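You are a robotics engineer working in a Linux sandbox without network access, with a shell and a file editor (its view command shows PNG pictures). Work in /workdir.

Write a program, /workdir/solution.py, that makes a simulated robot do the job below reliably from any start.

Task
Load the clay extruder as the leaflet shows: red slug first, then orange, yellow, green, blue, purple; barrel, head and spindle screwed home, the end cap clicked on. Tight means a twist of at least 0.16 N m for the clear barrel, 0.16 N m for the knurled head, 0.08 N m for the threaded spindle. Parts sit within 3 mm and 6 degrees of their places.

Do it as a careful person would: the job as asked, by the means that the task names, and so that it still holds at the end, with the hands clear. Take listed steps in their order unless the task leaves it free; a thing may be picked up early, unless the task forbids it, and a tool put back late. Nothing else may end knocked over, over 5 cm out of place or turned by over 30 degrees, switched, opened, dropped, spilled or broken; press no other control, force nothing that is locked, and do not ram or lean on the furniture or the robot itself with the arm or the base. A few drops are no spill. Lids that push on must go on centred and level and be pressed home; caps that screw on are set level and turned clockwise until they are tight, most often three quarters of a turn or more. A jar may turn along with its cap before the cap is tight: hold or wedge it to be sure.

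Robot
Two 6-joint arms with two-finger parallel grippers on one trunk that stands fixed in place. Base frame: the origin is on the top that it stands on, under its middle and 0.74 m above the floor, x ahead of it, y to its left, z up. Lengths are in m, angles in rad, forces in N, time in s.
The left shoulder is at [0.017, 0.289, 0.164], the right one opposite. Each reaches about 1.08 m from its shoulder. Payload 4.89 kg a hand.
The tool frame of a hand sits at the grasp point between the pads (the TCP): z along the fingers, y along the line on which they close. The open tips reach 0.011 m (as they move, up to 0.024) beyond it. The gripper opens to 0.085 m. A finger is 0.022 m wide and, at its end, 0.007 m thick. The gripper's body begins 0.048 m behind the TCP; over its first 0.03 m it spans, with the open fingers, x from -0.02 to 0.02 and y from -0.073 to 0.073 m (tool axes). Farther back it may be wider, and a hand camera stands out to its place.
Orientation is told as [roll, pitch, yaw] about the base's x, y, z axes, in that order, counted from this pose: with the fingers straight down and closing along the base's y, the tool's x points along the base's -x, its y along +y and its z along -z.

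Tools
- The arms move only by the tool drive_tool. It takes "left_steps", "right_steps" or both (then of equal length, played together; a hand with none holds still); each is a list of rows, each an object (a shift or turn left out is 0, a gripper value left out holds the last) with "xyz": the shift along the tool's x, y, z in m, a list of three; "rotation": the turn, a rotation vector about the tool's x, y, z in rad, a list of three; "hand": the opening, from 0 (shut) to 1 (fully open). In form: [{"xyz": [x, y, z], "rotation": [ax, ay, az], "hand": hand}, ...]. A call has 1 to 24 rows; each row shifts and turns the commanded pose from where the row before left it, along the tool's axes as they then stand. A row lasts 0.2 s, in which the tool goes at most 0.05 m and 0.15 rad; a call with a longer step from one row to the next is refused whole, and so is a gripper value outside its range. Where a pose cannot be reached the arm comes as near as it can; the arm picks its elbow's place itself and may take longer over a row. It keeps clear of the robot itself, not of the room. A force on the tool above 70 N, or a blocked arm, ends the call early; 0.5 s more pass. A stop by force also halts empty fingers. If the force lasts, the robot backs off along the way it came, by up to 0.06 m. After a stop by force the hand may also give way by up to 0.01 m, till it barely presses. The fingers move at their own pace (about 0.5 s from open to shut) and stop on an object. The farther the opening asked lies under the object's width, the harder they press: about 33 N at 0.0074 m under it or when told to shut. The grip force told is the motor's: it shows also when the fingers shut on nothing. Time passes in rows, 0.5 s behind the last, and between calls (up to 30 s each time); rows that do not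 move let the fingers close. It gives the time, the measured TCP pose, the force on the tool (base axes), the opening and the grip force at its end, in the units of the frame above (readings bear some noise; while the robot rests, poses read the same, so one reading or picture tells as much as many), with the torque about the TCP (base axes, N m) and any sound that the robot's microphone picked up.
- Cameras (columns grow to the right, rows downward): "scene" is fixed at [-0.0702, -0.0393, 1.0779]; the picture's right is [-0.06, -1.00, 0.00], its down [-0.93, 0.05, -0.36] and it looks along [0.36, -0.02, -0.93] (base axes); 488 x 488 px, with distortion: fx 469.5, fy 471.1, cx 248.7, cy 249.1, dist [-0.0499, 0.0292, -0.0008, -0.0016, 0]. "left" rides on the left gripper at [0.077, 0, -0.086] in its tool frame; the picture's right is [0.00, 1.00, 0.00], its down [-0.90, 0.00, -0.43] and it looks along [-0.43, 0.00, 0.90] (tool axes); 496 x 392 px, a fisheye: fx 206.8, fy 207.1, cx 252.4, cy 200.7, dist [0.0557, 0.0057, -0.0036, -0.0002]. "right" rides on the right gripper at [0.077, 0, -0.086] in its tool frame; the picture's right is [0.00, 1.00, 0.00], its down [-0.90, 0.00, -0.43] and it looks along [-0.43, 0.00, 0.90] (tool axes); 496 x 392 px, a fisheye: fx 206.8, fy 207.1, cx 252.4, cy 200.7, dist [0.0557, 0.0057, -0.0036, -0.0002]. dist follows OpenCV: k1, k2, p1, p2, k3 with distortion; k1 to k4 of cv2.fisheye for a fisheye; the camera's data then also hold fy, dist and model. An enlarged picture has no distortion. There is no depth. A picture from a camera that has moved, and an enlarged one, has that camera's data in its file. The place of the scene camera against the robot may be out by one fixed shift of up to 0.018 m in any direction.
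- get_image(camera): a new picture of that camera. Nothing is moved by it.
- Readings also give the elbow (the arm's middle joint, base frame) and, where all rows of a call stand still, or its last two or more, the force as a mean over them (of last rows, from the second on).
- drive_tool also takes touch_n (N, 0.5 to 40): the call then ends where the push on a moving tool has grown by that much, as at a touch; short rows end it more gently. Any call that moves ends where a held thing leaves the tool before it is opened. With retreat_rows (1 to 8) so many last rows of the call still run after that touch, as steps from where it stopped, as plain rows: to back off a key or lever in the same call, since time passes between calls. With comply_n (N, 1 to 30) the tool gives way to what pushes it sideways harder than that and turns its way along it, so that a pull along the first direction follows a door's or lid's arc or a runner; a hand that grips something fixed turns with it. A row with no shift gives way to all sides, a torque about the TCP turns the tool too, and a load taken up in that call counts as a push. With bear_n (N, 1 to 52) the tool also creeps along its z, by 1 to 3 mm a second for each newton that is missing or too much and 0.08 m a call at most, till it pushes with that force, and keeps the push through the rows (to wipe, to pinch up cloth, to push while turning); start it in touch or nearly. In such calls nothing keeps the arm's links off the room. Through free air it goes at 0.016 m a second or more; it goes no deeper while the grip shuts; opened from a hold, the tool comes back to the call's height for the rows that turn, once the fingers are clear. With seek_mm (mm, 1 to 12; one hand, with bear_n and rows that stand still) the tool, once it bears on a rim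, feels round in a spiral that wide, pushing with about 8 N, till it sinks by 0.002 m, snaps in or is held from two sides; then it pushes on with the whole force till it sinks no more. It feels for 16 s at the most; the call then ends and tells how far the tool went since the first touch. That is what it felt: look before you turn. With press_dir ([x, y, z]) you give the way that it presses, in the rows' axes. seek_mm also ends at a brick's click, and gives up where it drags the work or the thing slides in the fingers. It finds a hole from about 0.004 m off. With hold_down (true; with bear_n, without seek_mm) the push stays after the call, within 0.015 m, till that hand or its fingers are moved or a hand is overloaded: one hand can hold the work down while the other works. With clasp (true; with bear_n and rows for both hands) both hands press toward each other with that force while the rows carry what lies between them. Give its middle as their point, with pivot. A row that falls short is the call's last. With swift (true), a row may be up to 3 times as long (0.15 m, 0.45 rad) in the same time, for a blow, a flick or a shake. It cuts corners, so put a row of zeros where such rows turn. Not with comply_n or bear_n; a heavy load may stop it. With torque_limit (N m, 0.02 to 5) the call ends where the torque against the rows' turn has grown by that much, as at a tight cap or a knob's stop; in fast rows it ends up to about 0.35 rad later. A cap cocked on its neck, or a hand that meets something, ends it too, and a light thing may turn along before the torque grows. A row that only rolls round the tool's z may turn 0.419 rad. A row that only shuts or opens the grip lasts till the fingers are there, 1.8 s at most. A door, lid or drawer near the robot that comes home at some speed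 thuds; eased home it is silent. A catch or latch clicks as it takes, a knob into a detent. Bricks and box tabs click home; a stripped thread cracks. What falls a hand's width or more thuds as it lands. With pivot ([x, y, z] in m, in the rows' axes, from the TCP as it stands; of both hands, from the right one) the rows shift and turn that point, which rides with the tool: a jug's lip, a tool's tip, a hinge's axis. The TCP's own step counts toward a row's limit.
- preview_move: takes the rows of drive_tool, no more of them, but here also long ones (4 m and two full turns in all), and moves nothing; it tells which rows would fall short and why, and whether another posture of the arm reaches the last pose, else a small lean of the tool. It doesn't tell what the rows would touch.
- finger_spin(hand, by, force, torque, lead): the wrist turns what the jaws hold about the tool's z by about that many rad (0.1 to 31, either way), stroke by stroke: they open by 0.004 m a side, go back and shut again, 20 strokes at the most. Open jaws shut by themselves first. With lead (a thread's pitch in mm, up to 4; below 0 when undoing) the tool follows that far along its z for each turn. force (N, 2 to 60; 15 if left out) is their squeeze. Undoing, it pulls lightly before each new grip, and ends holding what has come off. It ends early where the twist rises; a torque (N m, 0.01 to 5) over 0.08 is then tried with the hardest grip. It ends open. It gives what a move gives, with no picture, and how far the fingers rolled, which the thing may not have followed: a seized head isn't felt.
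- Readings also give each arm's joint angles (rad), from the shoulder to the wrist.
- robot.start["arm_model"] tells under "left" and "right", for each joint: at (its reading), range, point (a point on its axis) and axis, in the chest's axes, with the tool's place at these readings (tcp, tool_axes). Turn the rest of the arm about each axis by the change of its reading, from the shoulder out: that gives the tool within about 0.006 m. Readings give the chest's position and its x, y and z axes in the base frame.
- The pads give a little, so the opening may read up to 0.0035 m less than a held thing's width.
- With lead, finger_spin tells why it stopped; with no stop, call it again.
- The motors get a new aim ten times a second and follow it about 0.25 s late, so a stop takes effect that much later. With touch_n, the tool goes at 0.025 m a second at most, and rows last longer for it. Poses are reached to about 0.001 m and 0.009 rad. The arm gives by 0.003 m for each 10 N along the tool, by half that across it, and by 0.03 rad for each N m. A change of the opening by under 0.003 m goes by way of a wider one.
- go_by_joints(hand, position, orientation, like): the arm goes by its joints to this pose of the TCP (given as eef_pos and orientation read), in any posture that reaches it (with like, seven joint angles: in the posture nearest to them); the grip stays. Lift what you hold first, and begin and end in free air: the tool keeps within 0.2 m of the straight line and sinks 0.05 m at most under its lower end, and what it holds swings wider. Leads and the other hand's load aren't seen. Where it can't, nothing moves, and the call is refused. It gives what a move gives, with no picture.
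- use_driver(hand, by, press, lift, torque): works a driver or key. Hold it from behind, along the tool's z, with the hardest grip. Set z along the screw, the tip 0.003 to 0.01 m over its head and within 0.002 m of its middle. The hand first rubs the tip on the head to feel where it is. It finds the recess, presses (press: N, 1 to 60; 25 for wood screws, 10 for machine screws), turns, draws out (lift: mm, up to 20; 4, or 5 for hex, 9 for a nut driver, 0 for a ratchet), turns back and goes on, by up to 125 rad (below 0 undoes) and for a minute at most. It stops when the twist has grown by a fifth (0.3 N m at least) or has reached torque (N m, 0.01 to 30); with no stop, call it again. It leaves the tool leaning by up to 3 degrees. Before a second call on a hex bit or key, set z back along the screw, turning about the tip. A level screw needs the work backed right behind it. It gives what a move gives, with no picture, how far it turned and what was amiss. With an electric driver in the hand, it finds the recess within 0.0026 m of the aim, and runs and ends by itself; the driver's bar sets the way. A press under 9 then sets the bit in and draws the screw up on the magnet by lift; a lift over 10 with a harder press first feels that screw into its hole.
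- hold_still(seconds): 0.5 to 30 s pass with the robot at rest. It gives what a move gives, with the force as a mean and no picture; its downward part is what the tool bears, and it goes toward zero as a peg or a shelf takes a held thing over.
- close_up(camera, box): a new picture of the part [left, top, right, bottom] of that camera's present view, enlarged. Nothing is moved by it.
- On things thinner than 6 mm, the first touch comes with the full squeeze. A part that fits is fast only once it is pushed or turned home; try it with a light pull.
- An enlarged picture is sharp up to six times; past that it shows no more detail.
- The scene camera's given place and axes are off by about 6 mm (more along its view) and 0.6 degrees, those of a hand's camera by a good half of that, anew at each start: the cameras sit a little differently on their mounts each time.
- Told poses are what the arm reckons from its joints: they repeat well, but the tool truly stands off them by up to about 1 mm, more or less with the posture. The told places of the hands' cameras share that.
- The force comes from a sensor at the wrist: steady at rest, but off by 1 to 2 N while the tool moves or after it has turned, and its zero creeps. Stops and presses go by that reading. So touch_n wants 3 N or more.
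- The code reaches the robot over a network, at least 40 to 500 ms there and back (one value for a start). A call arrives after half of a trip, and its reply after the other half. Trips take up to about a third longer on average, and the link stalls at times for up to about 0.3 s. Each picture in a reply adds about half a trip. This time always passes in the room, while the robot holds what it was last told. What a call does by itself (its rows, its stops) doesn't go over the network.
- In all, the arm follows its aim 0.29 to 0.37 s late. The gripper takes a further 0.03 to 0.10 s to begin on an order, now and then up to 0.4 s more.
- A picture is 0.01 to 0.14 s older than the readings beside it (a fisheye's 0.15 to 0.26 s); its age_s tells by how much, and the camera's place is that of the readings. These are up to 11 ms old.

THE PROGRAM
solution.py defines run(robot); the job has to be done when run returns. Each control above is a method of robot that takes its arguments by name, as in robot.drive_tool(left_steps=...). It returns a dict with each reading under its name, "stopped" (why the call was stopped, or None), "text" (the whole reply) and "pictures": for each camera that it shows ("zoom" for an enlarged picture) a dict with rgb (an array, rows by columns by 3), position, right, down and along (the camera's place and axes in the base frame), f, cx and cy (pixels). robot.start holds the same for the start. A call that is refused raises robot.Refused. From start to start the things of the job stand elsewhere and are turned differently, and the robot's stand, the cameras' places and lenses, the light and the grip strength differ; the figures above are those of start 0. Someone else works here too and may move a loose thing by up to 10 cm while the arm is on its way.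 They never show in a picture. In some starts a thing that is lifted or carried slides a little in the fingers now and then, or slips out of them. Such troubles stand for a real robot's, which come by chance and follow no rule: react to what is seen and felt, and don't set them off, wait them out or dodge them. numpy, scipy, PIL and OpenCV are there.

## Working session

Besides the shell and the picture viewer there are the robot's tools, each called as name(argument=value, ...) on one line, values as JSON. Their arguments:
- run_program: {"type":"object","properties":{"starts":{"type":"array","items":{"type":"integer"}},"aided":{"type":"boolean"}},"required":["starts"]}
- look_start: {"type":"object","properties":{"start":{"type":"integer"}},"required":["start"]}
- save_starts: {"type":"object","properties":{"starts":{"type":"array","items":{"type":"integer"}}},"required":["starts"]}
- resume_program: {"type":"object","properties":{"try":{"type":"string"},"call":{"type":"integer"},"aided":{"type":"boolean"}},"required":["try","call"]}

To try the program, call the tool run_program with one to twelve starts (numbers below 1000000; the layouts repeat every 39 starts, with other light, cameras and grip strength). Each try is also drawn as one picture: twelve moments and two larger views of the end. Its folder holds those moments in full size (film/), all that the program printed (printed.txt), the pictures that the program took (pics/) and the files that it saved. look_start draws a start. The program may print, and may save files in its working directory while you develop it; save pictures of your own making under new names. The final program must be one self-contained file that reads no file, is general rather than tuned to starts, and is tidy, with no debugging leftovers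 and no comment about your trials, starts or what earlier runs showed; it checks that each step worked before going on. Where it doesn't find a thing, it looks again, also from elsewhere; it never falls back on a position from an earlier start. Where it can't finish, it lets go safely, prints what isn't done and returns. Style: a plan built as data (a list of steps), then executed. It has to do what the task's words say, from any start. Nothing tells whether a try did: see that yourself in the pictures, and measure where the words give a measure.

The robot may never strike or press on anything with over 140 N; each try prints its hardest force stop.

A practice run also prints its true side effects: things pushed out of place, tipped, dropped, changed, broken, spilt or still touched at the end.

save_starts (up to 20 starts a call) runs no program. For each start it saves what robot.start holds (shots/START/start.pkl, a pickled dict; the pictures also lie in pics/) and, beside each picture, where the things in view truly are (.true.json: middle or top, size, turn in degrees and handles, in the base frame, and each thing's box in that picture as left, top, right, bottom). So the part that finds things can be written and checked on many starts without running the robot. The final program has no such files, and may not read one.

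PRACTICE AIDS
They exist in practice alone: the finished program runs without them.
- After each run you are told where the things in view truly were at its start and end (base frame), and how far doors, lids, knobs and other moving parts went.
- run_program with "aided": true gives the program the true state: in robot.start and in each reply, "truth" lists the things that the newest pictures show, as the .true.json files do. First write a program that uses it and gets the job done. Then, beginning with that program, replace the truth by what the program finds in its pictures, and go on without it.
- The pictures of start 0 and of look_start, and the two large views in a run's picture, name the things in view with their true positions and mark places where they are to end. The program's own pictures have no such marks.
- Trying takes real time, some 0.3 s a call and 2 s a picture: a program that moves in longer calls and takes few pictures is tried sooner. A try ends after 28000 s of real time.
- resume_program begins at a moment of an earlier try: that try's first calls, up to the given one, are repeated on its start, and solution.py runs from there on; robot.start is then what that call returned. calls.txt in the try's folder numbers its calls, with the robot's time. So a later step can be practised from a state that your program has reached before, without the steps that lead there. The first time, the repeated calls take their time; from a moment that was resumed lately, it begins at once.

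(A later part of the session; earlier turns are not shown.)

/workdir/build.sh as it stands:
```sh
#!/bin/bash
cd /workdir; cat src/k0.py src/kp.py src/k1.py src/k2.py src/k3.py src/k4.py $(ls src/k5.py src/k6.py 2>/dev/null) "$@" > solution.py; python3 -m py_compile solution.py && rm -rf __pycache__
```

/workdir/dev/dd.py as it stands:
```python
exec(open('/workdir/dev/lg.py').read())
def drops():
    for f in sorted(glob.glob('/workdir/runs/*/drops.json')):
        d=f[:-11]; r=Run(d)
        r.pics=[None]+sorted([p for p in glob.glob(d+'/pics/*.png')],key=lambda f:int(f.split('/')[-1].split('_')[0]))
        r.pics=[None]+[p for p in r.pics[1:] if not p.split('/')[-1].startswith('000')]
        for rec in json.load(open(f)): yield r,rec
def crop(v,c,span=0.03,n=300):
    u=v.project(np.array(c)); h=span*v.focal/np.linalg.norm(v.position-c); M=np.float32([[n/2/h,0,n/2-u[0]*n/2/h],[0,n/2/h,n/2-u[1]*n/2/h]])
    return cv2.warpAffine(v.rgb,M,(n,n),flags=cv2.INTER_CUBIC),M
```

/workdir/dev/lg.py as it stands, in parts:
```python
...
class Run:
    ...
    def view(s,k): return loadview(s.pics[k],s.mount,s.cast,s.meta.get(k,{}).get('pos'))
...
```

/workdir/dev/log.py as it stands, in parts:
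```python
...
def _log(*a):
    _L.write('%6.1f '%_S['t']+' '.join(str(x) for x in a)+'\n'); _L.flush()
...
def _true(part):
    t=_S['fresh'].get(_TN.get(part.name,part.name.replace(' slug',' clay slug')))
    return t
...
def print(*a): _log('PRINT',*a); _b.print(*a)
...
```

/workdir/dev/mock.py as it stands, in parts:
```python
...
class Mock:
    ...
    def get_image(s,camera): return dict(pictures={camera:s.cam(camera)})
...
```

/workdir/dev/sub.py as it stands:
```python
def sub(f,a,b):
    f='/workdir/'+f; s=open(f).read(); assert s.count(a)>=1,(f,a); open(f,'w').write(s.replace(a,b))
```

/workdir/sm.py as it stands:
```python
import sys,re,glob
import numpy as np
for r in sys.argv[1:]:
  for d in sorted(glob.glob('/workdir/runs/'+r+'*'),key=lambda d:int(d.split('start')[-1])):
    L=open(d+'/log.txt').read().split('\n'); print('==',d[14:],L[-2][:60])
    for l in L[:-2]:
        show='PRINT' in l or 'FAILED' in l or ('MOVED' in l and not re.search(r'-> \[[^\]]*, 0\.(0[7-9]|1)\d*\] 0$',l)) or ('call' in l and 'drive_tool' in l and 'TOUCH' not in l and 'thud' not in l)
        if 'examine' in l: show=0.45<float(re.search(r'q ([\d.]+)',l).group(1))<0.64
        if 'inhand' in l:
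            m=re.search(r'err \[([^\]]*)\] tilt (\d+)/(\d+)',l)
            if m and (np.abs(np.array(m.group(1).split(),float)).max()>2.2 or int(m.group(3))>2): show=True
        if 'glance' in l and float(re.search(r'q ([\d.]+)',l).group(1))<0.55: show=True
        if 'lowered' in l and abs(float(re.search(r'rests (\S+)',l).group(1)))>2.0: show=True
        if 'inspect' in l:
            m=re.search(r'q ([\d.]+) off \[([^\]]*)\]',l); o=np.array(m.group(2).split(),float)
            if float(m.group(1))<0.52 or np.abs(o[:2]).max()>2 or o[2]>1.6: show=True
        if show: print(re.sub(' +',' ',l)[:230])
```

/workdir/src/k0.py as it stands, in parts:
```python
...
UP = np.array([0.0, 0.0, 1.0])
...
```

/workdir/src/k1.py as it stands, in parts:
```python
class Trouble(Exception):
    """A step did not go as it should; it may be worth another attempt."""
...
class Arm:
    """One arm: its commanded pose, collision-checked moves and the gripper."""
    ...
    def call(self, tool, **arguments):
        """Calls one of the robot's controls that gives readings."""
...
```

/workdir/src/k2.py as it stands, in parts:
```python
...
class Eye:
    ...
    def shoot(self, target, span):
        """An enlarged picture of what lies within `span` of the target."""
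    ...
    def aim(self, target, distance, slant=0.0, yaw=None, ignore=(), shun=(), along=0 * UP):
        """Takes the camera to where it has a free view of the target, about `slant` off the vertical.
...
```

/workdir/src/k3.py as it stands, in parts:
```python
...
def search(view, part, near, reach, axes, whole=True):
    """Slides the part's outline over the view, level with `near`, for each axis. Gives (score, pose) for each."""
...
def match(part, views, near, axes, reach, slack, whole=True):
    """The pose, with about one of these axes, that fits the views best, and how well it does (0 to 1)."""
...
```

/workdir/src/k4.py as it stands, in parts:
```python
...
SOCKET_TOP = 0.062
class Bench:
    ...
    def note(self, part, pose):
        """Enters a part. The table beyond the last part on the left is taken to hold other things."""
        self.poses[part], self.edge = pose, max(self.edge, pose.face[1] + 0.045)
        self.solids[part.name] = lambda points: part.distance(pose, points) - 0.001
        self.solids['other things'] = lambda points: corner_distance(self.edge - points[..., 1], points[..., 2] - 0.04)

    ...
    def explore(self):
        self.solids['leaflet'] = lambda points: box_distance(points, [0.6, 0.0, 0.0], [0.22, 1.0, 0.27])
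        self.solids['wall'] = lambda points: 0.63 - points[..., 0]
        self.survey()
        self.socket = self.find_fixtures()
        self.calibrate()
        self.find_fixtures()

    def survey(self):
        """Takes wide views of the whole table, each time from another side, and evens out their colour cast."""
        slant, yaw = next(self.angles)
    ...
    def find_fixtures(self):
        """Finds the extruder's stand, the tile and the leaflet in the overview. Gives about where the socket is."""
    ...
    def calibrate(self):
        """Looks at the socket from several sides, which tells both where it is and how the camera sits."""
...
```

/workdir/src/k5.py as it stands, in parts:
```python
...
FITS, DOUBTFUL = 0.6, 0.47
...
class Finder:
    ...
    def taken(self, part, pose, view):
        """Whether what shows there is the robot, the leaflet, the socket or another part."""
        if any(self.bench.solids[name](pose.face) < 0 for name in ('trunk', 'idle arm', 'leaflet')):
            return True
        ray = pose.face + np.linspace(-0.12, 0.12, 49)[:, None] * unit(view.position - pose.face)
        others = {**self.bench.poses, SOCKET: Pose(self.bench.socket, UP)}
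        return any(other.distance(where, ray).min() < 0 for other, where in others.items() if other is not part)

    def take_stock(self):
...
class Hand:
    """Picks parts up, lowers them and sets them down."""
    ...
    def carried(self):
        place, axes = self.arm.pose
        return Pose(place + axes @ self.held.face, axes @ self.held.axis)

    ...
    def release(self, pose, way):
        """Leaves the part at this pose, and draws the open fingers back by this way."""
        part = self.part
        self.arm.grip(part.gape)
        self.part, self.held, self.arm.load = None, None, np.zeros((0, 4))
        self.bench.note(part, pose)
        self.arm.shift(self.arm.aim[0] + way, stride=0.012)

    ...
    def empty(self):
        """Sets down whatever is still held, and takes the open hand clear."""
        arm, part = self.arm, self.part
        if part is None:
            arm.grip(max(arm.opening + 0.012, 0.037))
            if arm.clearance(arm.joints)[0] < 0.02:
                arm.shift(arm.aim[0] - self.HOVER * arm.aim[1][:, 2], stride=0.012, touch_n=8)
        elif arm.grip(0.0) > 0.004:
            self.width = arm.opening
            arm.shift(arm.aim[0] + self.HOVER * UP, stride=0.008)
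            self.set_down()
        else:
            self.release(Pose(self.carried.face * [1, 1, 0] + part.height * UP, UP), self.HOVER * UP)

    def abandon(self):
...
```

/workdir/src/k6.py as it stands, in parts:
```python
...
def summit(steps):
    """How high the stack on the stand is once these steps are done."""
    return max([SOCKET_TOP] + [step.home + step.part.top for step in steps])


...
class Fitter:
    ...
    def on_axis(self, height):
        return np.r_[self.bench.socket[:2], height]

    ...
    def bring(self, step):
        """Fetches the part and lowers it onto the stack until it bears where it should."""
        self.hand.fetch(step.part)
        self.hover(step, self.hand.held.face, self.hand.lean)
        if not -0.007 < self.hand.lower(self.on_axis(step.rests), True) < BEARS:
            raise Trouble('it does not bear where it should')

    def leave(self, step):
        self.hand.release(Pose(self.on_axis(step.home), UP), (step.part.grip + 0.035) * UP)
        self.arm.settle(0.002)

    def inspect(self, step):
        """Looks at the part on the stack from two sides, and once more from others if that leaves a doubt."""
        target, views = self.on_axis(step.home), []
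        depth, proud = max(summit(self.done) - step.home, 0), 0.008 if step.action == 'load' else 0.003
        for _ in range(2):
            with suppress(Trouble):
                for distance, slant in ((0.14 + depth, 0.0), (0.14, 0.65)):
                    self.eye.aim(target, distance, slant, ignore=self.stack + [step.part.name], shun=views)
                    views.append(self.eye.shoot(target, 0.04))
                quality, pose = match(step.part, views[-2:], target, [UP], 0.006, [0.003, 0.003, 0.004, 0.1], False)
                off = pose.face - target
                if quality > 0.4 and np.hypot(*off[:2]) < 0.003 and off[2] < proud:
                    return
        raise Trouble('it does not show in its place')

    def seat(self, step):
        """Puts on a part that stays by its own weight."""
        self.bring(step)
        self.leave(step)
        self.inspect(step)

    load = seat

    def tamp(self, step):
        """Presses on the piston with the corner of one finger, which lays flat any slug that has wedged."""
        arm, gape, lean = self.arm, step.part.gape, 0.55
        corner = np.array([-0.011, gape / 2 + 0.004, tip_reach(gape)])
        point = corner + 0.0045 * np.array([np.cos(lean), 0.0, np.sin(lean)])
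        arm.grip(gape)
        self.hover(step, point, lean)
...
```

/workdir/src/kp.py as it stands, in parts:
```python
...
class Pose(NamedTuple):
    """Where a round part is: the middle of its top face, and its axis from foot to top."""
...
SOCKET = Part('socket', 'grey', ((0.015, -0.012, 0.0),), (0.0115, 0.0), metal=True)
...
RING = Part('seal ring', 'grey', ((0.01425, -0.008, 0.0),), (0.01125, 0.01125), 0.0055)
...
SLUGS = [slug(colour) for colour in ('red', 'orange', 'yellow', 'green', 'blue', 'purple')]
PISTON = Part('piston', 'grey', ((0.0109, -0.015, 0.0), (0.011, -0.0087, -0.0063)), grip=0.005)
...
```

View /workdir/runs/046_start141/film.png

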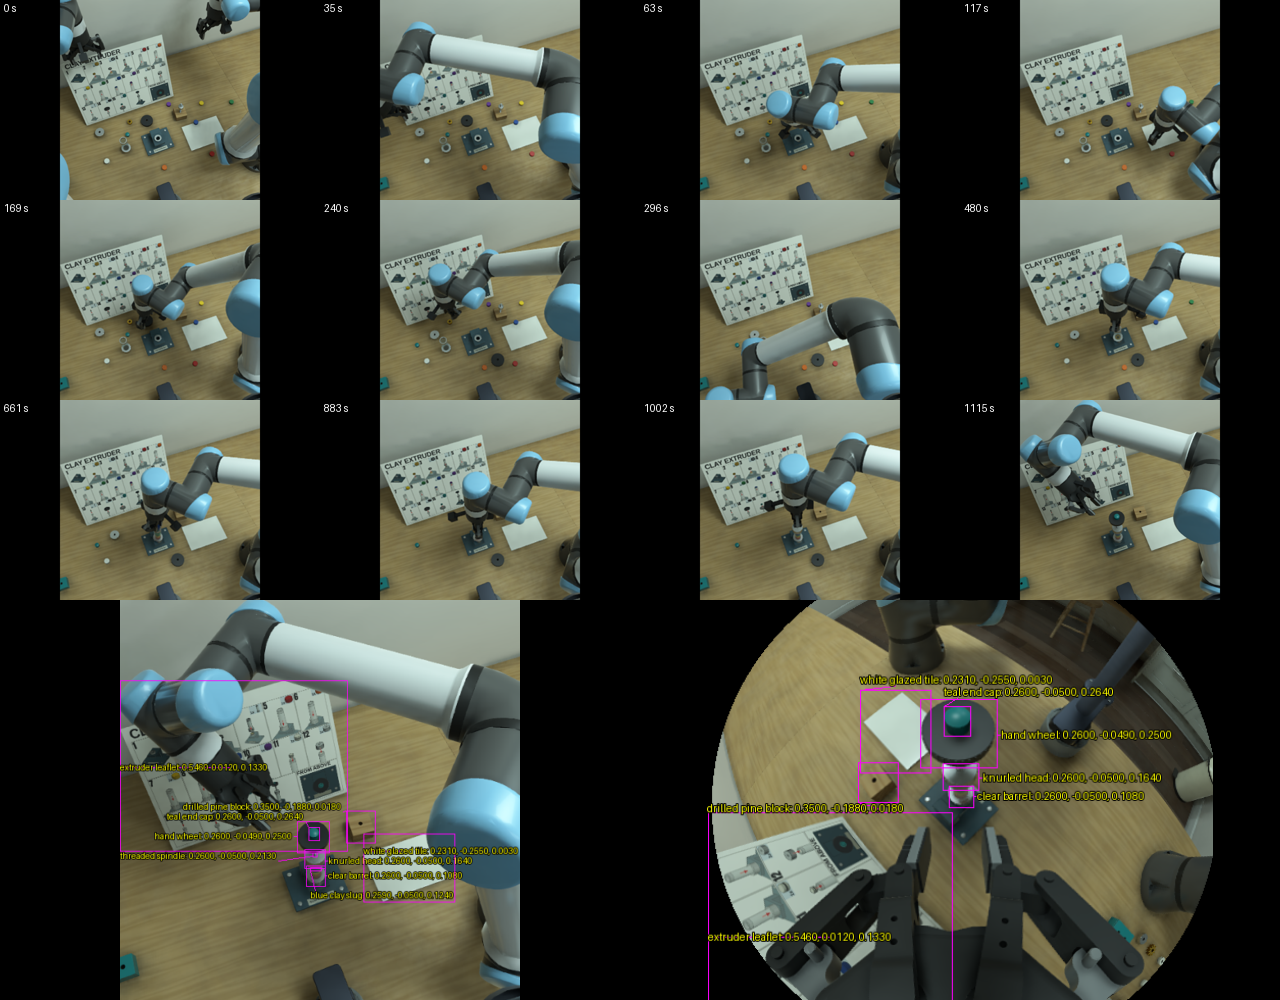

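```bash
cd /workdir && sed -i "s/if 'examine' in l: show/if '  examine' in l: show/" sm.py && grep -n "examine" runs/046_start141/log.txt | grep -v " q " | head; sed -n 1,60p runs/046_start141/log.txt | cut -c1-220
```

```text
  15.3 DONE park call 7 cpu 0
  68.7 prepared [ 0.2601 -0.0497  0.062 ] [ 0.0056 -0.0002 -0.0059  0.0015 -0.0003 -0.    ] {'head': [0.39, 0.17], 'piston': [0.26, 0.18], 'blue slug': [0.29, -0.24], 'purple slug': [0.42, -0.16], 'green slug': [0.32, -0
  68.7 DONE explore call 44 cpu 21
  92.5   examine barrel pic 15 q 0.34 [0.2693 0.1583 0.1292] err [-4.2 17.5 72. ] tilt 88/0 z [0.0, 0.111]
 105.6   examine barrel pic 18 q 0.81 [0.2819 0.0862 0.1115] err [-0.3 -0.   0. ] tilt 0/0 z [0.0, 0.111]
 105.6 DONE find the barrel call 59 cpu 25
 114.6   examine spindle pic 20 q 0.73 [ 0.3501 -0.1879  0.0868] err [-0.1 -0.1 -1.7] tilt 0/0 z [0.006, 0.109]
 114.6 DONE find the spindle call 65 cpu 26
 122.0   examine red slug pic 22 q 0.91 [ 0.1321 -0.2436  0.0126] err [0.1 0.4 0.6] tilt 0/0 z [0.0, 0.012]
 127.5   glance red slug pic 23 q 0.95 moved [0.3 0.1 0.1] before err [0.1 0.4 0. ] tilt 0/0 z [0.0, 0.012] | after err [-0.1  0.1  0. ] til
 137.8   picked red slug call 82 square False held [-0.0018 -0.      0.0179] lean 0.347 op 0.0213 F [0.2, -0.2, -0.2]
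 144.3    call 84 drive_tool [ 0.1199 -0.1561  0.0295] F [-0.2, 0.7, 1.3] op 0.0213 stopped in row 16 : TOUCH; 
 144.3   lowered call 84 face-rests -0.0 xy [-0.1 -0.5]
 147.4   set down call 86 [ 0.12   -0.139   0.0763]
 147.4 DONE make room for the red slug call 86 cpu 28
 147.4 DONE make room for the orange slug call 86 cpu 28
 147.4 DONE make room for the yellow slug call 86 cpu 28
 147.4 DONE make room for the green slug call 86 cpu 28
 147.4 DONE make room for the blue slug call 86 cpu 28
 147.4 DONE make room for the purple slug call 86 cpu 29
 147.4 DONE make room for the piston call 86 cpu 29
 147.4 DONE make room for the head call 86 cpu 29
 156.4   examine hand wheel pic 25 q 0.77 [ 0.3742 -0.0376  0.0104] err [ 0.3  0.4 -1.6] tilt 0/0 z [0.0, 0.012]
 161.7   glance hand wheel pic 26 q 0.73 moved [0.5 0.1 0.1] before err [0.2 0.4 0. ] tilt 0/0 z [0.0, 0.012] | after err [-0.2  0.2 -0.1] til
 172.9   picked hand wheel call 103 square True held [0.0004 0.     0.0123] lean -0.003 op 0.0535 F [-0.2, 0.0, -0.8]
 185.0    call 109 drive_tool [ 0.1602 -0.0992  0.0242] F [0.1, -0.1, 0.4] op 0.0535 stopped in row 15 : TOUCH; 
 185.0   lowered call 109 face-rests -0.1 xy [-0.   0.5]
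 188.2   set down call 111 [ 0.1598 -0.0994  0.0741]
 188.2 DONE make room for the hand wheel call 111 cpu 31
 199.2   examine end cap pic 28 q 0.88 [0.3418 0.0633 0.0126] err [-0.2  0.3 -2.9] tilt 0/0 z [0.0, 0.015]
 206.0   glance end cap pic 29 q 0.80 moved [ 0.7 -0.1  0. ] before err [-0.2  0.3 -0.5] tilt 0/0 z [0.0, 0.015] | after err [-0.6  0.9 -0.5] til
 215.3   picked end cap call 129 square True held [-0.0003 -0.      0.0134] lean -0.005 op 0.0179 F [-0.4, -0.1, -0.2]
 226.8    call 135 drive_tool [0.3406 0.2001 0.0283] F [-0.1, 0.0, 0.6] op 0.0179 stopped in row 16 : TOUCH; 
 226.8   lowered call 135 face-rests -0.1 xy [ 0.9 -0.1]
 229.9   set down call 137 [0.3398 0.2    0.0782]
 229.9 DONE make room for the end cap call 137 cpu 34
 234.0    MOVED knurled head [0.39, 0.173, 0.011] -> [0.356, 0.115, 0.011] 0
 237.4   examine die pic 31 q 0.88 [0.3963 0.0359 0.0102] err [ 0.3 -0.  -1.3] tilt 0/0 z [0.0, 0.011]
 241.9   glance die pic 32 q 0.93 moved [0.1 0.1 0. ] before err [ 0.3 -0.1 -0.5] tilt 0/0 z [0.0, 0.011] | after err [ 0.4  0.  -0.5] til
 252.2   picked die call 154 square True held [-0.0005 -0.      0.0175] lean 0.002 op 0.0216 F [0.2, 0.3, -0.7]
 260.1   inhand die pic 33 err [-0.3  0.4  0.1] tilt 0/0 z [0.07, 0.081]
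 262.6    call 162 drive_tool [ 0.2603 -0.0498  0.0874] F [0.0, 0.4, 0.2] op 0.0216 stopped in row 8 : TOUCH; 
 262.6   lowered call 162 face-rests -0.1 xy [ 0.4 -0.6]
 271.7   inspect die pic 35 q 0.92 off [ 0.3 -0.3 -1.2] err [-0.3 -0.  -1.7] tilt 2/0 z [0.059, 0.07] [0.261, -0.05, 0.065]
 271.7 DONE seat the die call 170 cpu 36
 280.5   examine seal ring pic 37 q 0.79 [0.0497 0.2894 0.0092] err [0.7 0.4 1.2] tilt 0/0 z [0.0, 0.008]
 292.2   glance seal ring pic 38 q 0.80 moved [ 0.2  0.3 -0.1] before err [0.7 0.4 0. ] tilt 0/0 z [0.0, 0.008] | after err [0.5 0.  0.1] tilt 0
 302.2   picked seal ring call 188 square False held [0.0014 0.     0.0178] lean -0.177 op 0.028 F [-0.2, 0.2, -0.5]
 308.6    call 190 drive_tool [0.1009 0.2382 0.0255] F [0.3, -0.1, 1.1] op 0.028 stopped in row 15 : TOUCH; 
 308.6   lowered call 190 face-rests -0.3 xy [ 0.  -0.2]
 311.7   set down call 192 [0.1053 0.2298 0.0743]
 319.4   examine seal ring pic 40 q 0.82 [0.0999 0.2404 0.0087] err [-0.1  0.4  0.7] tilt 0/0 z [0.0, 0.008]
 323.2   glance seal ring pic 41 q 0.84 moved [-0.1  0.1 -0.1] before err [-0.1  0.4  0. ] tilt 0/0 z [0.0, 0.008] | after err [-0.2  0.4  0.1] til
 331.1   picked seal ring call 206 square True held [-0.0001 -0.      0.0177] lean 0.000 op 0.0288 F [0.0, -0.2, -0.4]
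 340.1   inhand seal ring pic 42 err [-0.2  0.2 -0.2] tilt 0/0 z [0.077, 0.085]
 343.0    call 214 drive_tool [ 0.2595 -0.05    0.088 ] F [0.7, 0.1, 0.7] op 0.0288 stopped in row 10 : TOUCH; 
 343.0   lowered call 214 face-rests 0.3 xy [-0.6 -0.3]
 352.4   inspect seal ring pic 44 q 0.72 off [-0.3 -0.5 -0.5] err [-0.3 -0.1 -0.5] tilt 1/0 z [0.062, 0.07] [0.26, -0.05, 0.066]
 352.4 DONE seat the seal ring call 222 cpu 40
 359.9   examine barrel pic 46 q 0.83 [0.282  0.0857 0.1126] err [-0.5 -0.2  1.1] tilt 0/0 z [0.0, 0.111]
```

```bash
cd /workdir && sed -i "s/if '  examine' in l: show/if 'examine' in l and ' q ' in l: show/" sm.py; grep -n "examine" runs/046_start141/log.txt | grep -v " q " | head -3; python3 sm.py 046 | cut -c1-200; for f in runs/02[4-9]*/log.txt runs/032*/log.txt runs/042*/log.txt; do grep -H -B3 -A3 -E "left the tool|slipped" $f | cut -c1-260; done
```

```text
== 046_start63 1106.5 PRINT The extruder is loaded.
== 046_start141 1114.7 PRINT The extruder is loaded.
 234.0 MOVED knurled head [0.39, 0.173, 0.011] -> [0.356, 0.115, 0.011] 0
runs/028_start52/log.txt- 604.7   glance green slug pic 75 q 0.90 moved [-0.1  0.  -0. ] before err [ 0.3 -0.1  0. ] tilt 0/0 z [0.0, 0.012] | after err [ 0.4 -0.1  0. ] til
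runs/028_start52/log.txt- 614.1   picked green slug call 349 square True held [ 0.0004 -0.      0.0213] lean -0.000 op 0.0203 F [0.1, -0.2, -0.5]
runs/028_start52/log.txt- 618.8   inhand green slug pic 76 err [-0.3  0.4 -0.3] tilt 0/1 z [0.187, 0.2]
runs/028_start52/log.txt: 620.3    call 354 drive_tool [ 0.311  -0.0998  0.2141] F [-0.3, 0.1, -0.2] op 0.0 heard: thud | stopped in row 3 : the held thing left the tool; the commanded pose is now the measured one
runs/028_start52/log.txt- 624.5    call 355 drive_tool [ 0.3103 -0.0995  0.1867] F [-1.9, 0.6, 0.5] op 0.0 stopped in row 17 : TOUCH; 
runs/028_start52/log.txt: 624.5 PRINT load the green slug: the green slug slipped in the fingers
runs/028_start52/log.txt- 638.6   examine green slug pic 78 q 0.01 [ 0.3178 -0.1151 -0.0392] err [  17.8 -351.2  -51.2] tilt 0/180 z [0.0, 0.012]
runs/028_start52/log.txt- 684.0   examine green slug pic 87 q 0.91 [0.3001 0.2365 0.0129] err [0.1 0.4 0.9] tilt 1/180 z [0.0, 0.012]
runs/028_start52/log.txt- 687.8   glance green slug pic 88 q 0.90 moved [-0.5  0.3 -0. ] before err [0.1 0.5 0. ] tilt 0/180 z [0.0, 0.012] | after err [0.3 0.  0. ] tilt 0
runs/032_start40/log.txt- 838.7   examine piston pic 107 q 0.65 [0.3399 0.2015 0.0176] err [-0.   0.5  2.6] tilt 0/0 z [0.0, 0.016]
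runs/032_start40/log.txt- 843.4   glance piston pic 108 q 0.57 moved [-1.3 -0.2 -0. ] before err [-0.1  0.5  0. ] tilt 0/0 z [0.0, 0.016] | after err [1.  1.3 0. ] tilt 0
runs/032_start40/log.txt- 851.1   picked piston call 530 square True held [ 0.0005 -0.      0.0193] lean 0.004 op 0.0215 F [0.6, -0.5, -0.4]
runs/032_start40/log.txt: 853.5    call 531 drive_tool [0.2925 0.0148 0.2072] F [-0.1, -0.4, 0.6] op 0.0 heard: thud | stopped in row 9 : the held thing left the tool; the commanded pose is now the measured one
runs/032_start40/log.txt: 853.5 PRINT load the piston: it slipped out of the fingers
runs/032_start40/log.txt- 863.0   examine piston pic 110 q 0.22 [0.3051 0.0032 0.0095] err [ 157.5 -269.1   -8.5] tilt 5/90 z [-0.004, 0.026]
runs/032_start40/log.txt- 928.1   examine piston pic 119 q 0.27 [-0.0221 -0.0239  0.0431] err [-169.2 -295.4   25.1] tilt 4/90 z [-0.004, 0.026]
runs/032_start40/log.txt- 977.1   examine piston pic 121 q 0.27 [ 0.0103 -0.0325  0.0485] err [-136.8 -310.7   34.4] tilt 63/90 z [-0.004, 0.026]
runs/042_start127/log.txt-1062.4 DONE screw on the head call 545 cpu 85
runs/042_start127/log.txt-1070.6   examine spindle pic 108 q 0.72 [ 0.4415 -0.2299  0.0884] err [ 0.4 -0.  -0.1] tilt 0/0 z [0.006, 0.109]
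runs/042_start127/log.txt-1075.3   glance spindle pic 109 q 0.70 moved [ 0.2 -0.3  0. ] before err [ 0.5  0.1 -0.5] tilt 0/0 z [0.006, 0.109] | after err [ 0.2 -0.1 -0.5] til
runs/042_start127/log.txt:1083.8    call 559 drive_tool [ 0.4409 -0.2302  0.1515] F [-0.4, 0.5, -0.5] op 0.0 stopped in row 5 : the held thing left the tool; the commanded pose is now the measured one
runs/042_start127/log.txt:1083.8 PRINT screw on the spindle: it slipped out of the fingers
runs/042_start127/log.txt-1095.5   examine spindle pic 111 q 0.75 [ 0.4416 -0.2293  0.0886] err [-0.4 -0.5  0.1] tilt 0/0 z [0.006, 0.109]
runs/042_start127/log.txt-1100.0   glance spindle pic 112 q 0.70 moved [-0.1 -0.2  0. ] before err [-0.4 -0.3 -0.5] tilt 0/0 z [0.006, 0.109] | after err [-0.4 -0.5 -0.5] til
runs/042_start127/log.txt-1108.1   picked spindle call 576 square True held [0.0001 0.     0.0134] lean -0.002 op 0.022 F [0.5, 0.0, -0.9]
runs/042_start137/log.txt- 345.6   examine seal ring pic 40 q 0.79 [ 0.0978 -0.0537  0.0098] err [-0.2  0.3  1.8] tilt 0/0 z [0.0, 0.008]
runs/042_start137/log.txt- 356.9   glance seal ring pic 41 q 0.85 moved [-0.1  0.3 -0.1] before err [-0.2  0.3  0. ] tilt 0/0 z [0.0, 0.008] | after err [-0.1  0.5  0.1] til
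runs/042_start137/log.txt- 364.1   picked seal ring call 213 square False held [-0.0003 -0.      0.0179] lean 0.171 op 0.0288 F [-0.7, -0.4, -1.1]
runs/042_start137/log.txt: 367.8    call 214 drive_tool [ 0.1621 -0.0015  0.0498] F [-0.8, 0.0, 0.8] op 0.0 stopped in row 8 : the held thing left the tool; the commanded pose is now the measured one
runs/042_start137/log.txt: 367.8 PRINT seat the seal ring: it slipped out of the fingers
runs/042_start137/log.txt- 378.4   examine seal ring pic 43 q 0.10 [ 0.1391 -0.0188  0.0046] err [ 8.1  2.2 -3.4] tilt 0/0 z [0.0, 0.008]
runs/042_start137/log.txt- 393.1   examine seal ring pic 46 q 0.83 [ 0.131  -0.0207  0.0097] err [-0.   0.3  1.7] tilt 0/0 z [0.0, 0.008]
runs/042_start137/log.txt- 398.9   glance seal ring pic 47 q 0.85 moved [ 0.  -0.  -0.1] before err [-0.   0.3  0. ] tilt 0/0 z [0.0, 0.008] | after err [0.  0.3 0.1] tilt 0
runs/042_start40/log.txt- 596.3   examine yellow slug pic 74 q 0.92 [ 0.1251 -0.1522  0.0134] err [ 0.1 -0.2  1.4] tilt 0/0 z [0.0, 0.012]
runs/042_start40/log.txt- 599.5   glance yellow slug pic 75 q 0.90 moved [-0.7 -0.2 -0. ] before err [ 0.1 -0.2  0. ] tilt 0/0 z [0.0, 0.012] | after err [0.8 0.2 0. ] tilt 0
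runs/042_start40/log.txt- 606.7   picked yellow slug call 369 square True held [0.0003 0.     0.0181] lean -0.002 op 0.0212 F [0.1, 0.3, 0.0]
runs/042_start40/log.txt: 608.5    call 370 drive_tool [ 0.1257 -0.1524  0.1503] F [0.5, 0.1, -0.2] op 0.0 heard: thud | stopped in row 3 : the held thing left the tool; the commanded pose is now the measured one
runs/042_start40/log.txt: 608.5 PRINT load the yellow slug: it slipped out of the fingers
runs/042_start40/log.txt- 618.0   examine yellow slug pic 77 q 0.28 [ 0.1419 -0.1708  0.0099] err [-2.1  5.1  3.4] tilt 84/180 z [0.0, 0.012]
runs/042_start40/log.txt- 631.8   examine yellow slug pic 80 q 0.92 [ 0.1493 -0.1786  0.0137] err [0.4 0.4 1.7] tilt 0/180 z [0.0, 0.012]
runs/042_start40/log.txt- 635.6   glance yellow slug pic 81 q 0.91 moved [-0.8 -0.2 -0. ] before err [0.3 0.4 0. ] tilt 0/180 z [0.0, 0.012] | after err [0.9 1.  0. ] tilt 0Traceback (most recent call last):
  File "/workdir/sm.py", line 8, in <module>
    if 'examine' in l and ' q ' in l: show=0.45<float(re.search(r'q ([\d.]+)',l).group(1))<0.64
                                                      ^^^^^^^^^^^^^^^^^^^^^^^^^^^^^^^^
AttributeError: 'NoneType' object has no attribute 'group'
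```

```bash
cd /workdir && sed -i 's/q (\[\\d.\]+)/q ([-\\d.]+)/g' sm.py && python3 sm.py 046 | cut -c1-200; cat dev/lg.py; cat dev/exv.py | head -50; cp -r src src_bak5; grep -h "inspect" runs/042*/log.txt runs/032*/log.txt | awk '{print}' | python3 -c "
import sys,re,numpy as np,collections
D=collections.defaultdict(list)
for l in sys.stdin:
    m=re.search(r'inspect (.*) pic \d+ q ([-\d.]+) off \[([^\]]*)\]',l)
    D[m[1]].append([float(m[2]),*map(float,m[3].split())])
for k,v in D.items():
    v=np.array(v); print(k,len(v),'q',np.percentile(v[:,0],[0,10,50]).round(2),'xy',np.hypot(v[:,1],v[:,2]).max().round(1),'z',np.percentile(v[:,3],[0,10,50,90,100]).round(1))
"
```

```text
== 046_start63 1106.5 PRINT The extruder is loaded.
== 046_start141 1114.7 PRINT The extruder is loaded.
 234.0 MOVED knurled head [0.39, 0.173, 0.011] -> [0.356, 0.115, 0.011] 0
exec(open('/workdir/dev/off.py').read())
import re,sys
BY={p.name:p for p in PARTS}
def nums(s): return np.array(s.replace(',',' ').split(),float)
class Run:
    def __init__(s,d):
        s.d=d; s.L=open(d+'/log.txt').read().split('\n'); s.pics=[None,None]+sorted(glob.glob(d+'/pics/*zoom.png'),key=lambda f:int(f.split('/')[-1].split('_')[0]))
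        l=[l for l in s.L if 'prepared' in l][0]; g=re.findall(r'\[([^\]]*)\]',l); s.socket=nums(g[0]); s.mount=nums(g[1])
        s.meta={m['k']:m for m in map(json.loads,open(d+'/meta.txt'))} if glob.glob(d+'/meta.txt') else {}
        V=[loadview(f) for f in s.pics[2:8]]
        s.cast=np.float32([0,*(np.median(np.concatenate([v.tones[::4,::4,1:].reshape(-1,2) for v in V]),0)-COLOURS['wood'])])
    def view(s,k): return loadview(s.pics[k],s.mount,s.cast,s.meta.get(k,{}).get('pos'))
    def tool(s,k):
        p=loadpic(s.pics[k]); A=np.array([p[w] for w in ('right','down','along')]); a=0.4443
        T=np.array([[0,1,0],[-np.cos(a),0,-np.sin(a)],[-np.sin(a),0,np.cos(a)]]); R=A.T@T
        return np.array(p['position'])-R@CAMERA_IN_TOOL,R
# python3 dev/exv.py OUT [part-substring...] : re-measures logged examines offline
exec(open('/workdir/dev/dd.py').read())
import pickle, multiprocessing as mp
cv2.setNumThreads(1)
def cases():
    for d in sorted(sum([glob.glob(f'/workdir/runs/{p}_*') for p in ('028','031','032','033','039','04?','05?')],[])):
        if not glob.glob(d+'/meta.txt') or not any('prepared' in l and '{}' not in l for l in open(d+'/log.txt')): continue
        for l in open(d+'/log.txt'):
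            m=re.search(r'examine (.*?) pic (\d+) q ([\d.]+)',l); t=re.search(r'tilt (\d+)/',l)
            if m: yield d,m[1],int(m[2])-(d>'/workdir/runs/039' and m[1] in ('head','end cap') and float(m[3])>=0.47 and bool(t) and 26<int(t[1])<154)
_R={}
def getrun(d):
    if d not in _R:
        r=_R[d]=Run(d); r.pics=[None]+[p for p in sorted(glob.glob(d+'/pics/*.png'),key=lambda f:int(f.split('/')[-1].split('_')[0])) if not p.split('/')[-1].startswith('000')]
    return _R[d]
def setup(c):
    d,name,k=c; r=getrun(d); p=BY[name]; V=[r.view(k-1),r.view(k)]
    aim=meeting_point(V,np.array([v.position+0.17*v.rays(np.array(v.rgb.shape[1::-1])/2) for v in V]))
    t=r.meta[k]['truth'].get(tname(p)); true=t is not None and np.hypot(*(aim-t['centre'])[:2])<(0.02 if not p.slender else 0.03)
    near=np.r_[aim[:2],p.height+(t['foot_top_z'][0] if true and t['tilt']<3 else 0)]
    return r,p,V,near,t,true
def one(c):
    r,p,V,near,t,true=setup(c)
    t0=time.time(); q,pose=measure(p,V,near,bool(true and 3<t['tilt']<80))
    if not true: return c,q,None,np.degrees(pose.tilt),None,time.time()-t0
    mid=pose.face+pose.axis*(p.top+0.001*(p is PISTON and p.top==0)-p.height)/2
    return c,q,1000*(mid-t['centre']),np.degrees(pose.tilt),t['tilt'],time.time()-t0
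def report(R):
    fold=lambda a:min(a,180-a)
    for name in sorted({c[1].split()[-1] for c,*_ in R}):
        S=[x for x in R if x[0][1].endswith(name)]; U=[x for x in S if x[2] is not None and x[4]<3]; O=[x for x in S if x[2] is not None and x[4]>=3]; F=[x for x in S if x[2] is None]
        if U: print('%-8s up n%3d'%(name,len(U)),'q',np.sort([x[1] for x in U])[:4].round(2),'med %.2f'%np.median([x[1] for x in U]),'xy %.1f z %.1f..%.1f tilt %.0f'%(max(np.hypot(*x[2][:2]) for x in U),min(x[2][2] for x in U),max(x[2][2] for x in U),max(x[3] for x in U)),'| false n',len(F),np.sort([x[1] for x in F])[::-1][:4].round(2),'t %.1f'%np.mean([x[5] for x in S]))
        if O: print('     other:',' '.join('[%s:%d %d/%d q%.2f e%.1f]'%(x[0][0][-2:],x[0][2],x[3],x[4],x[1],np.linalg.norm(x[2])) for x in O))
if __name__=='__main__' and sys.argv[0].endswith('exv.py'):
    C=[c for c in cases() if not sys.argv[1:] or any(a in c[1] for a in sys.argv[1:])]
    C=[c for i,c in enumerate(C) if 'slug' not in c[1] or i%4==0 or (getrun(c[0]).meta[c[2]]['truth'].get(tname(BY[c[1]])) or {'tilt':9})['tilt']>3]
    with mp.Pool(2) as P: R=P.map(one,C,8)
    pickle.dump(R,open('/workdir/tmp/exv.pkl','wb')); report(R)
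die 24 q [0.85 0.88 0.91] xy 0.8 z [-1.4 -0.6  0.   0.8  0.9]
seal ring 23 q [0.7  0.73 0.76] xy 1.2 z [-0.7 -0.6 -0.2  0.6  0.9]
red slug 23 q [0.66 0.68 0.8 ] xy 0.8 z [-0.6 -0.5 -0.1  0.6  0.7]
orange slug 23 q [0.61 0.74 0.82] xy 0.9 z [-7.1 -0.6 -0.2  0.7  1.2]
yellow slug 23 q [0.65 0.73 0.84] xy 1.2 z [-7.2 -0.5  0.   0.6  0.7]
green slug 23 q [0.68 0.71 0.73] xy 0.9 z [-0.4 -0.2  0.1  0.6  1.1]
blue slug 23 q [0.62 0.64 0.66] xy 1.0 z [-8.6 -8.2 -7.1  0.2  0.9]
purple slug 23 q [0.54 0.56 0.57] xy 0.9 z [-8.1 -7.5 -0.2  0.5  0.6]
piston 22 q [0.66 0.7  0.77] xy 1.2 z [-1.4 -0.9 -0.5  0.1  1.2]
hand wheel 22 q [0.69 0.71 0.74] xy 0.7 z [-1.  -0.8 -0.6 -0.1  0.2]
end cap 22 q [0.81 0.81 0.81] xy 0.5 z [-1.7 -1.3 -0.8 -0.4  0.3]
```

```bash
cd /workdir && cat > dev/fp.py <<'EOF'
exec(open('/workdir/dev/dd.py').read())
import sys
for d in sorted(glob.glob('/workdir/runs/042_*')+glob.glob('/workdir/runs/032_*')):
    try: r=Run(d)
    except Exception as e: continue
    r.pics=[None]+[p for p in sorted(glob.glob(d+'/pics/*.png'),key=lambda f:int(f.split('/')[-1].split('_')[0])) if not p.split('/')[-1].startswith('000')]
    out=[]
    for l in r.L:
        m=re.search(r'inspect (die|purple slug) pic (\d+)',l)
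        if m:
            k=int(m[2]); part,home=(RING,.07) if m[1]=='die' else (PISTON,.157)
            t=np.r_[r.socket[:2],home]
            q,pose=match(part,[r.view(k-1),r.view(k)],t,[UP],0.006,[0.003,0.003,0.004,0.1],False)
            out.append('%s q %.2f off %s'%(part.name,q,(1000*(pose.face-t)).round(1)))
    print(d[-12:],' | '.join(out))
EOF
python3 dev/fp.py
```

```text
/032_start40 seal ring q 0.64 off [ 0.5 -0.8 -5.6] | piston q 0.46 off [ 2.1  2.4 10.4]
/032_start53 seal ring q 0.78 off [-0.5  0.1 -4.7] | piston q 0.55 off [0.4 0.3 6.1]
/032_start63 seal ring q 0.70 off [-0.2  0.  -6.9] | piston q 0.43 off [0.9 0.4 2. ]
/032_start64 seal ring q 0.74 off [ 0.   0.  -5.4] | piston q 0.52 off [0.1 0.2 7. ]
/032_start65 seal ring q 0.66 off [ 0.1 -0.2 -7.8] | piston q 0.50 off [-0.8  0.8  6.3]
/032_start78 seal ring q 0.67 off [ 0.3  0.1 -7.2] | piston q 0.42 off [-0.8  0.3  3.3]
/032_start80 seal ring q 0.67 off [ 0.4 -0.2 -7.1] | piston q 0.49 off [0.2 0.1 2. ]
/032_start81 seal ring q 0.69 off [ 0.3 -0.4 -6.8] | piston q 0.45 off [ 0.2 -0.6 -1.4]
/032_start82 seal ring q 0.66 off [ 0.2 -0.1 -7.1] | piston q 0.44 off [0.6 0.6 1.4]
/032_start83 seal ring q 0.68 off [ 0.3 -0.2 -6.7] | piston q 0.41 off [ 0.1 -1.5 -1.1]
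/032_start85 seal ring q 0.70 off [-0.2  0.2 -6.9] | piston q 0.44 off [0.7 1.  2.1]
/032_start86 seal ring q 0.71 off [ 0.3 -0.3 -6.9] | piston q 0.40 off [-1.1 -0.  -1.6]
042_start123 seal ring q 0.77 off [ 0.4  0.3 -6.5] | piston q 0.42 off [1.8 2.4 8.4]
042_start127 seal ring q 0.64 off [ 0.1 -0.5 -7.2] | piston q 0.55 off [0.8 0.2 6.5]
042_start130 seal ring q 0.72 off [ 0.4 -0.3 -6.6] | piston q 0.42 off [ 1.1 -1.   2.4]
042_start131 seal ring q 0.76 off [-0.6 -0.  -5.2] | piston q 0.50 off [-0.3  0.4  5.8]
042_start133 seal ring q 0.73 off [ 0.2  0.6 -6.7] | piston q 0.42 off [-1.2  0.5 -1.4]
042_start134 seal ring q 0.68 off [ 0.3  0.3 -6.8] | piston q 0.47 off [-0.6 -0.1  1.5]
042_start135 seal ring q 0.72 off [ 0.1  0.2 -5.4] | piston q 0.56 off [0.6 0.4 6.8]
042_start136 seal ring q 0.76 off [-0.1  0.1 -6. ] | piston q 0.42 off [0.6 0.9 1. ]
042_start137 seal ring q 0.65 off [ 0.1 -0.2 -7.4] | piston q 0.42 off [0.6 1.1 1.5]
042_start140 seal ring q 0.72 off [-0.  -0.2 -7.4] | piston q 0.52 off [0.2 0.2 6.1]
042_start141 seal ring q 0.73 off [-0.  -0.2 -5.5]
/042_start40 seal ring q 0.72 off [ 0.5 -0.  -4.1] | piston q 0.50 off [2.1 2.  9.6]
```

```bash
cd /workdir && grep -h "inspect piston" runs/0{28,29,3,4}*/log.txt | sed 's/.*q \([0-9.]*\) off \(\[[^]]*\]\).*/\1 \2/' | sort -n | head -12; echo; grep -h "inspect seal" runs/0{28,29,3,4}*/log.txt | sed 's/.*q \([0-9.]*\) off \(\[[^]]*\]\).*/\1 \2/' | sort -n | head -5;  grep -h "inspect hand" runs/0{28,29,3,4}*/log.txt | sed 's/.*q \([0-9.]*\) off \(\[[^]]*\]\).*/\1 \2/' | sort -n | head -5; grep -h "inspect purple" runs/0{28,29,3,4}*/log.txt | sed 's/.*q \([0-9.]*\) off \(\[[^]]*\]\).*/\1 \2/' | sort -n | head -5; cat dev/sub.py
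```

```text
0.62 [ 0.2 -0.  -0.2]
0.64 [-0.4 -1.2 -1.1]
0.66 [-0.4 -0.6 -1. ]
0.69 [0.7 0.2 1.2]
0.70 [-0.5 -0.  -0.9]
0.70 [-0.7  0.8  0.9]
0.71 [ 0.1  0.1 -0.4]
0.71 [ 0.5 -0.3 -0.1]
0.71 [0.9 0.6 1.6]
0.72 [ 0.1  0.  -0.6]
0.72 [ 0.6 -0.6  1.2]
0.72 [-0.1 -0.7 -0.3]

0.70 [-0.4 -0.3  0. ]
0.72 [-0.2 -0.2 -0.3]
0.72 [-0.3 -0.5 -0.5]
0.72 [-0.5  0.  -0. ]
0.73 [ 0.2 -0.1 -0.6]
0.67 [ 0.1 -0.  -0.5]
0.69 [ 0.4  0.3 -0.4]
0.70 [-0.3 -0.1 -0.6]
0.71 [-0.1  0.1 -0.3]
0.71 [-0.3 -0.1 -1. ]
0.52 [-0.3  0.1  4.7]
0.52 [-0.7 -0.3 -8.1]
0.54 [-0.2 -0.4 -0. ]
0.54 [-0.3  0.8 -0.2]
0.55 [ 0.3 -0.4 -0.2]
def sub(f,a,b):
    f='/workdir/'+f; s=open(f).read(); assert s.count(a)>=1,(f,a); open(f,'w').write(s.replace(a,b))
```

```bash
cd /workdir && python3 - <<'EOF'
exec(open('dev/sub.py').read())
sub('src/k4.py','''        self.calibrate()
        self.find_fixtures()
''','''        self.calibrate()
        self.find_fixtures()
        self.poses[SOCKET] = Pose(self.socket, UP)
        self.sure.add(SOCKET)
''')
sub('src/k5.py','''        others = {**self.bench.poses, SOCKET: Pose(self.bench.socket, UP)}
        return any(other.distance(where, ray).min() < 0 for other, where in others.items() if other is not part)
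''','''        return any(other.distance(where, ray).min() < 0 for other, where in self.bench.poses.items()
                   if other is not part)
''')
sub('src/k5.py','''            self.release(Pose(self.carried.face * [1, 1, 0] + part.height * UP, UP), self.HOVER * UP)
''','''            fall = np.linspace(self.carried.face * [1, 1, 0], self.carried.face - part.height * UP, 100)
            landing = fall[arm.room.distance(fall, ('unseen', 'other things')) < 0.001][-1]
            self.release(Pose(landing + part.height * UP, UP), self.HOVER * UP)
''')
sub('src/k5.py','''        """Sets down whatever is still held, and takes the open hand clear."""''','''        """Sets down whatever is still held, or notes about where it fell, and takes the open hand clear."""''')
s=open('src/k6.py').read()
a=s.index('    def inspect(self, step):'); b=s.index('    load = seat')
s=s[:a]+'''    def shows(self, step, least):
        """Whether the part shows in its place: looks from two sides, and from two more if that leaves a doubt."""
        target, views = self.on_axis(step.home), []
        depth = max(summit(self.done) - step.home, 0)
        lowest, highest = -0.012 if step.part in SLUGS else -0.003, 0.008 if step.action == 'load' else 0.003
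        for _ in range(2):
            with suppress(Trouble):
                for distance, slant in ((0.14 + depth, 0.0), (0.14, 0.65)):
                    self.eye.aim(target, distance, slant, ignore=self.stack + [step.part.name], shun=views)
                    views.append(self.eye.shoot(target, 0.04))
                quality, pose = match(step.part, views[-2:], target, [UP], 0.006, [0.003, 0.003, 0.004, 0.1], False)
                off = pose.face - target
                if quality > least and np.hypot(*off[:2]) < 0.003 and lowest < off[2] < highest:
                    return True
        return False

    def inspect(self, step):
        if not self.shows(step, 0.4):
            raise Trouble('it does not show in its place')

    def seat(self, step):
        """Puts on a part that stays by its own weight, unless it has fallen into its place on the way."""
        last = self.bench.poses.get(step.part)
        if last and last.face[2] > SOCKET_TOP and self.shows(step, 0.4 if step.part in SLUGS else FITS):
            self.bench.note(step.part, Pose(self.on_axis(step.home), UP))
        else:
            self.bring(step)
            self.leave(step)
            self.inspect(step)

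'''+s[b:]
open('src/k6.py','w').write(s)
EOF
cat > dev/slip.py <<'EOF'

_I=dict(left=None,rng=None,n=0,hit=set(),part=None)
_rows=Arm.rows
def rows(self,rows,**o):
    if _I['left'] is None or not len(self.load) or any('hand' in r for r in rows) or 'seek_mm' in o: return _rows(self,rows,**o)
    i=_I['left']
    if i>=len(rows):
        _I['left']-=len(rows); return _rows(self,rows,**o)
    _I['left']=None; _I['hit'].add(_I['part'])
    rows=[dict(r) for r in rows[:i+3]]; rows[i]['hand']=min((self.opening+0.008)/0.085,1)
    with suppress(Trouble): _rows(self,rows,**{k:v for k,v in o.items() if k!='touch_n'})
    self.aim=self.pose; self.call('hold_still',seconds=1.0); _rows(self,[{'hand':0.0}]); self.aim=self.pose
    self.call('hold_still',seconds=1.0)
    _S['part']=None; self.robot.get_image(camera='scene'); t=_true(_I['part'])
    if t is None: self.robot.get_image(camera='right'); t=_true(_I['part'])
    _log('PRINT INJECT',_I['part'].name,'call',_S['call'],'at',self.pose[0].round(3),'op',self.opening,'->',t and (t['centre'],t['tilt']))
    raise Trouble('it slipped out of the fingers')
Arm.rows=rows
_hold=Hand.hold
def hold(self,part,pose):
    _hold(self,part,pose); _I['part']=part; _I['left']=None
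    if _I['rng'] is None: _I['rng']=np.random.default_rng(int(1e4*abs(self.arm.robot.start['right_eef_pos'][0]))+_SEED)
    if part not in _I['hit'] and _I['rng'].random()<_PA: _I['left']=int(_I['rng'].integers(1,28))
Hand.hold=hold
_shift=Arm.shift
def shift(self,place,axes=None,stride=0.02,**o):
    if stride==0.006 and o.get('touch_n')==6 and len(self.load) and _I['part'] not in _I['hit'] and _I['rng'].random()<_PB: _I['left']=int(_I['rng'].integers(0,6))
    return _shift(self,place,axes,stride,**o)
Arm.shift=shift
EOF
echo "_PA,_PB,_SEED=0.0,0.45,0" > dev/cfg2.py; ./build.sh dev/log.py dev/slip.py dev/cfg2.py; grep -n "inspect\|reach==0.006" dev/log.py | cut -c1-80
```

```text
58:    if reach==0.006: _log('  inspect',part.name,'pic',_S['pic'],'q %.2f'%r[0]
```

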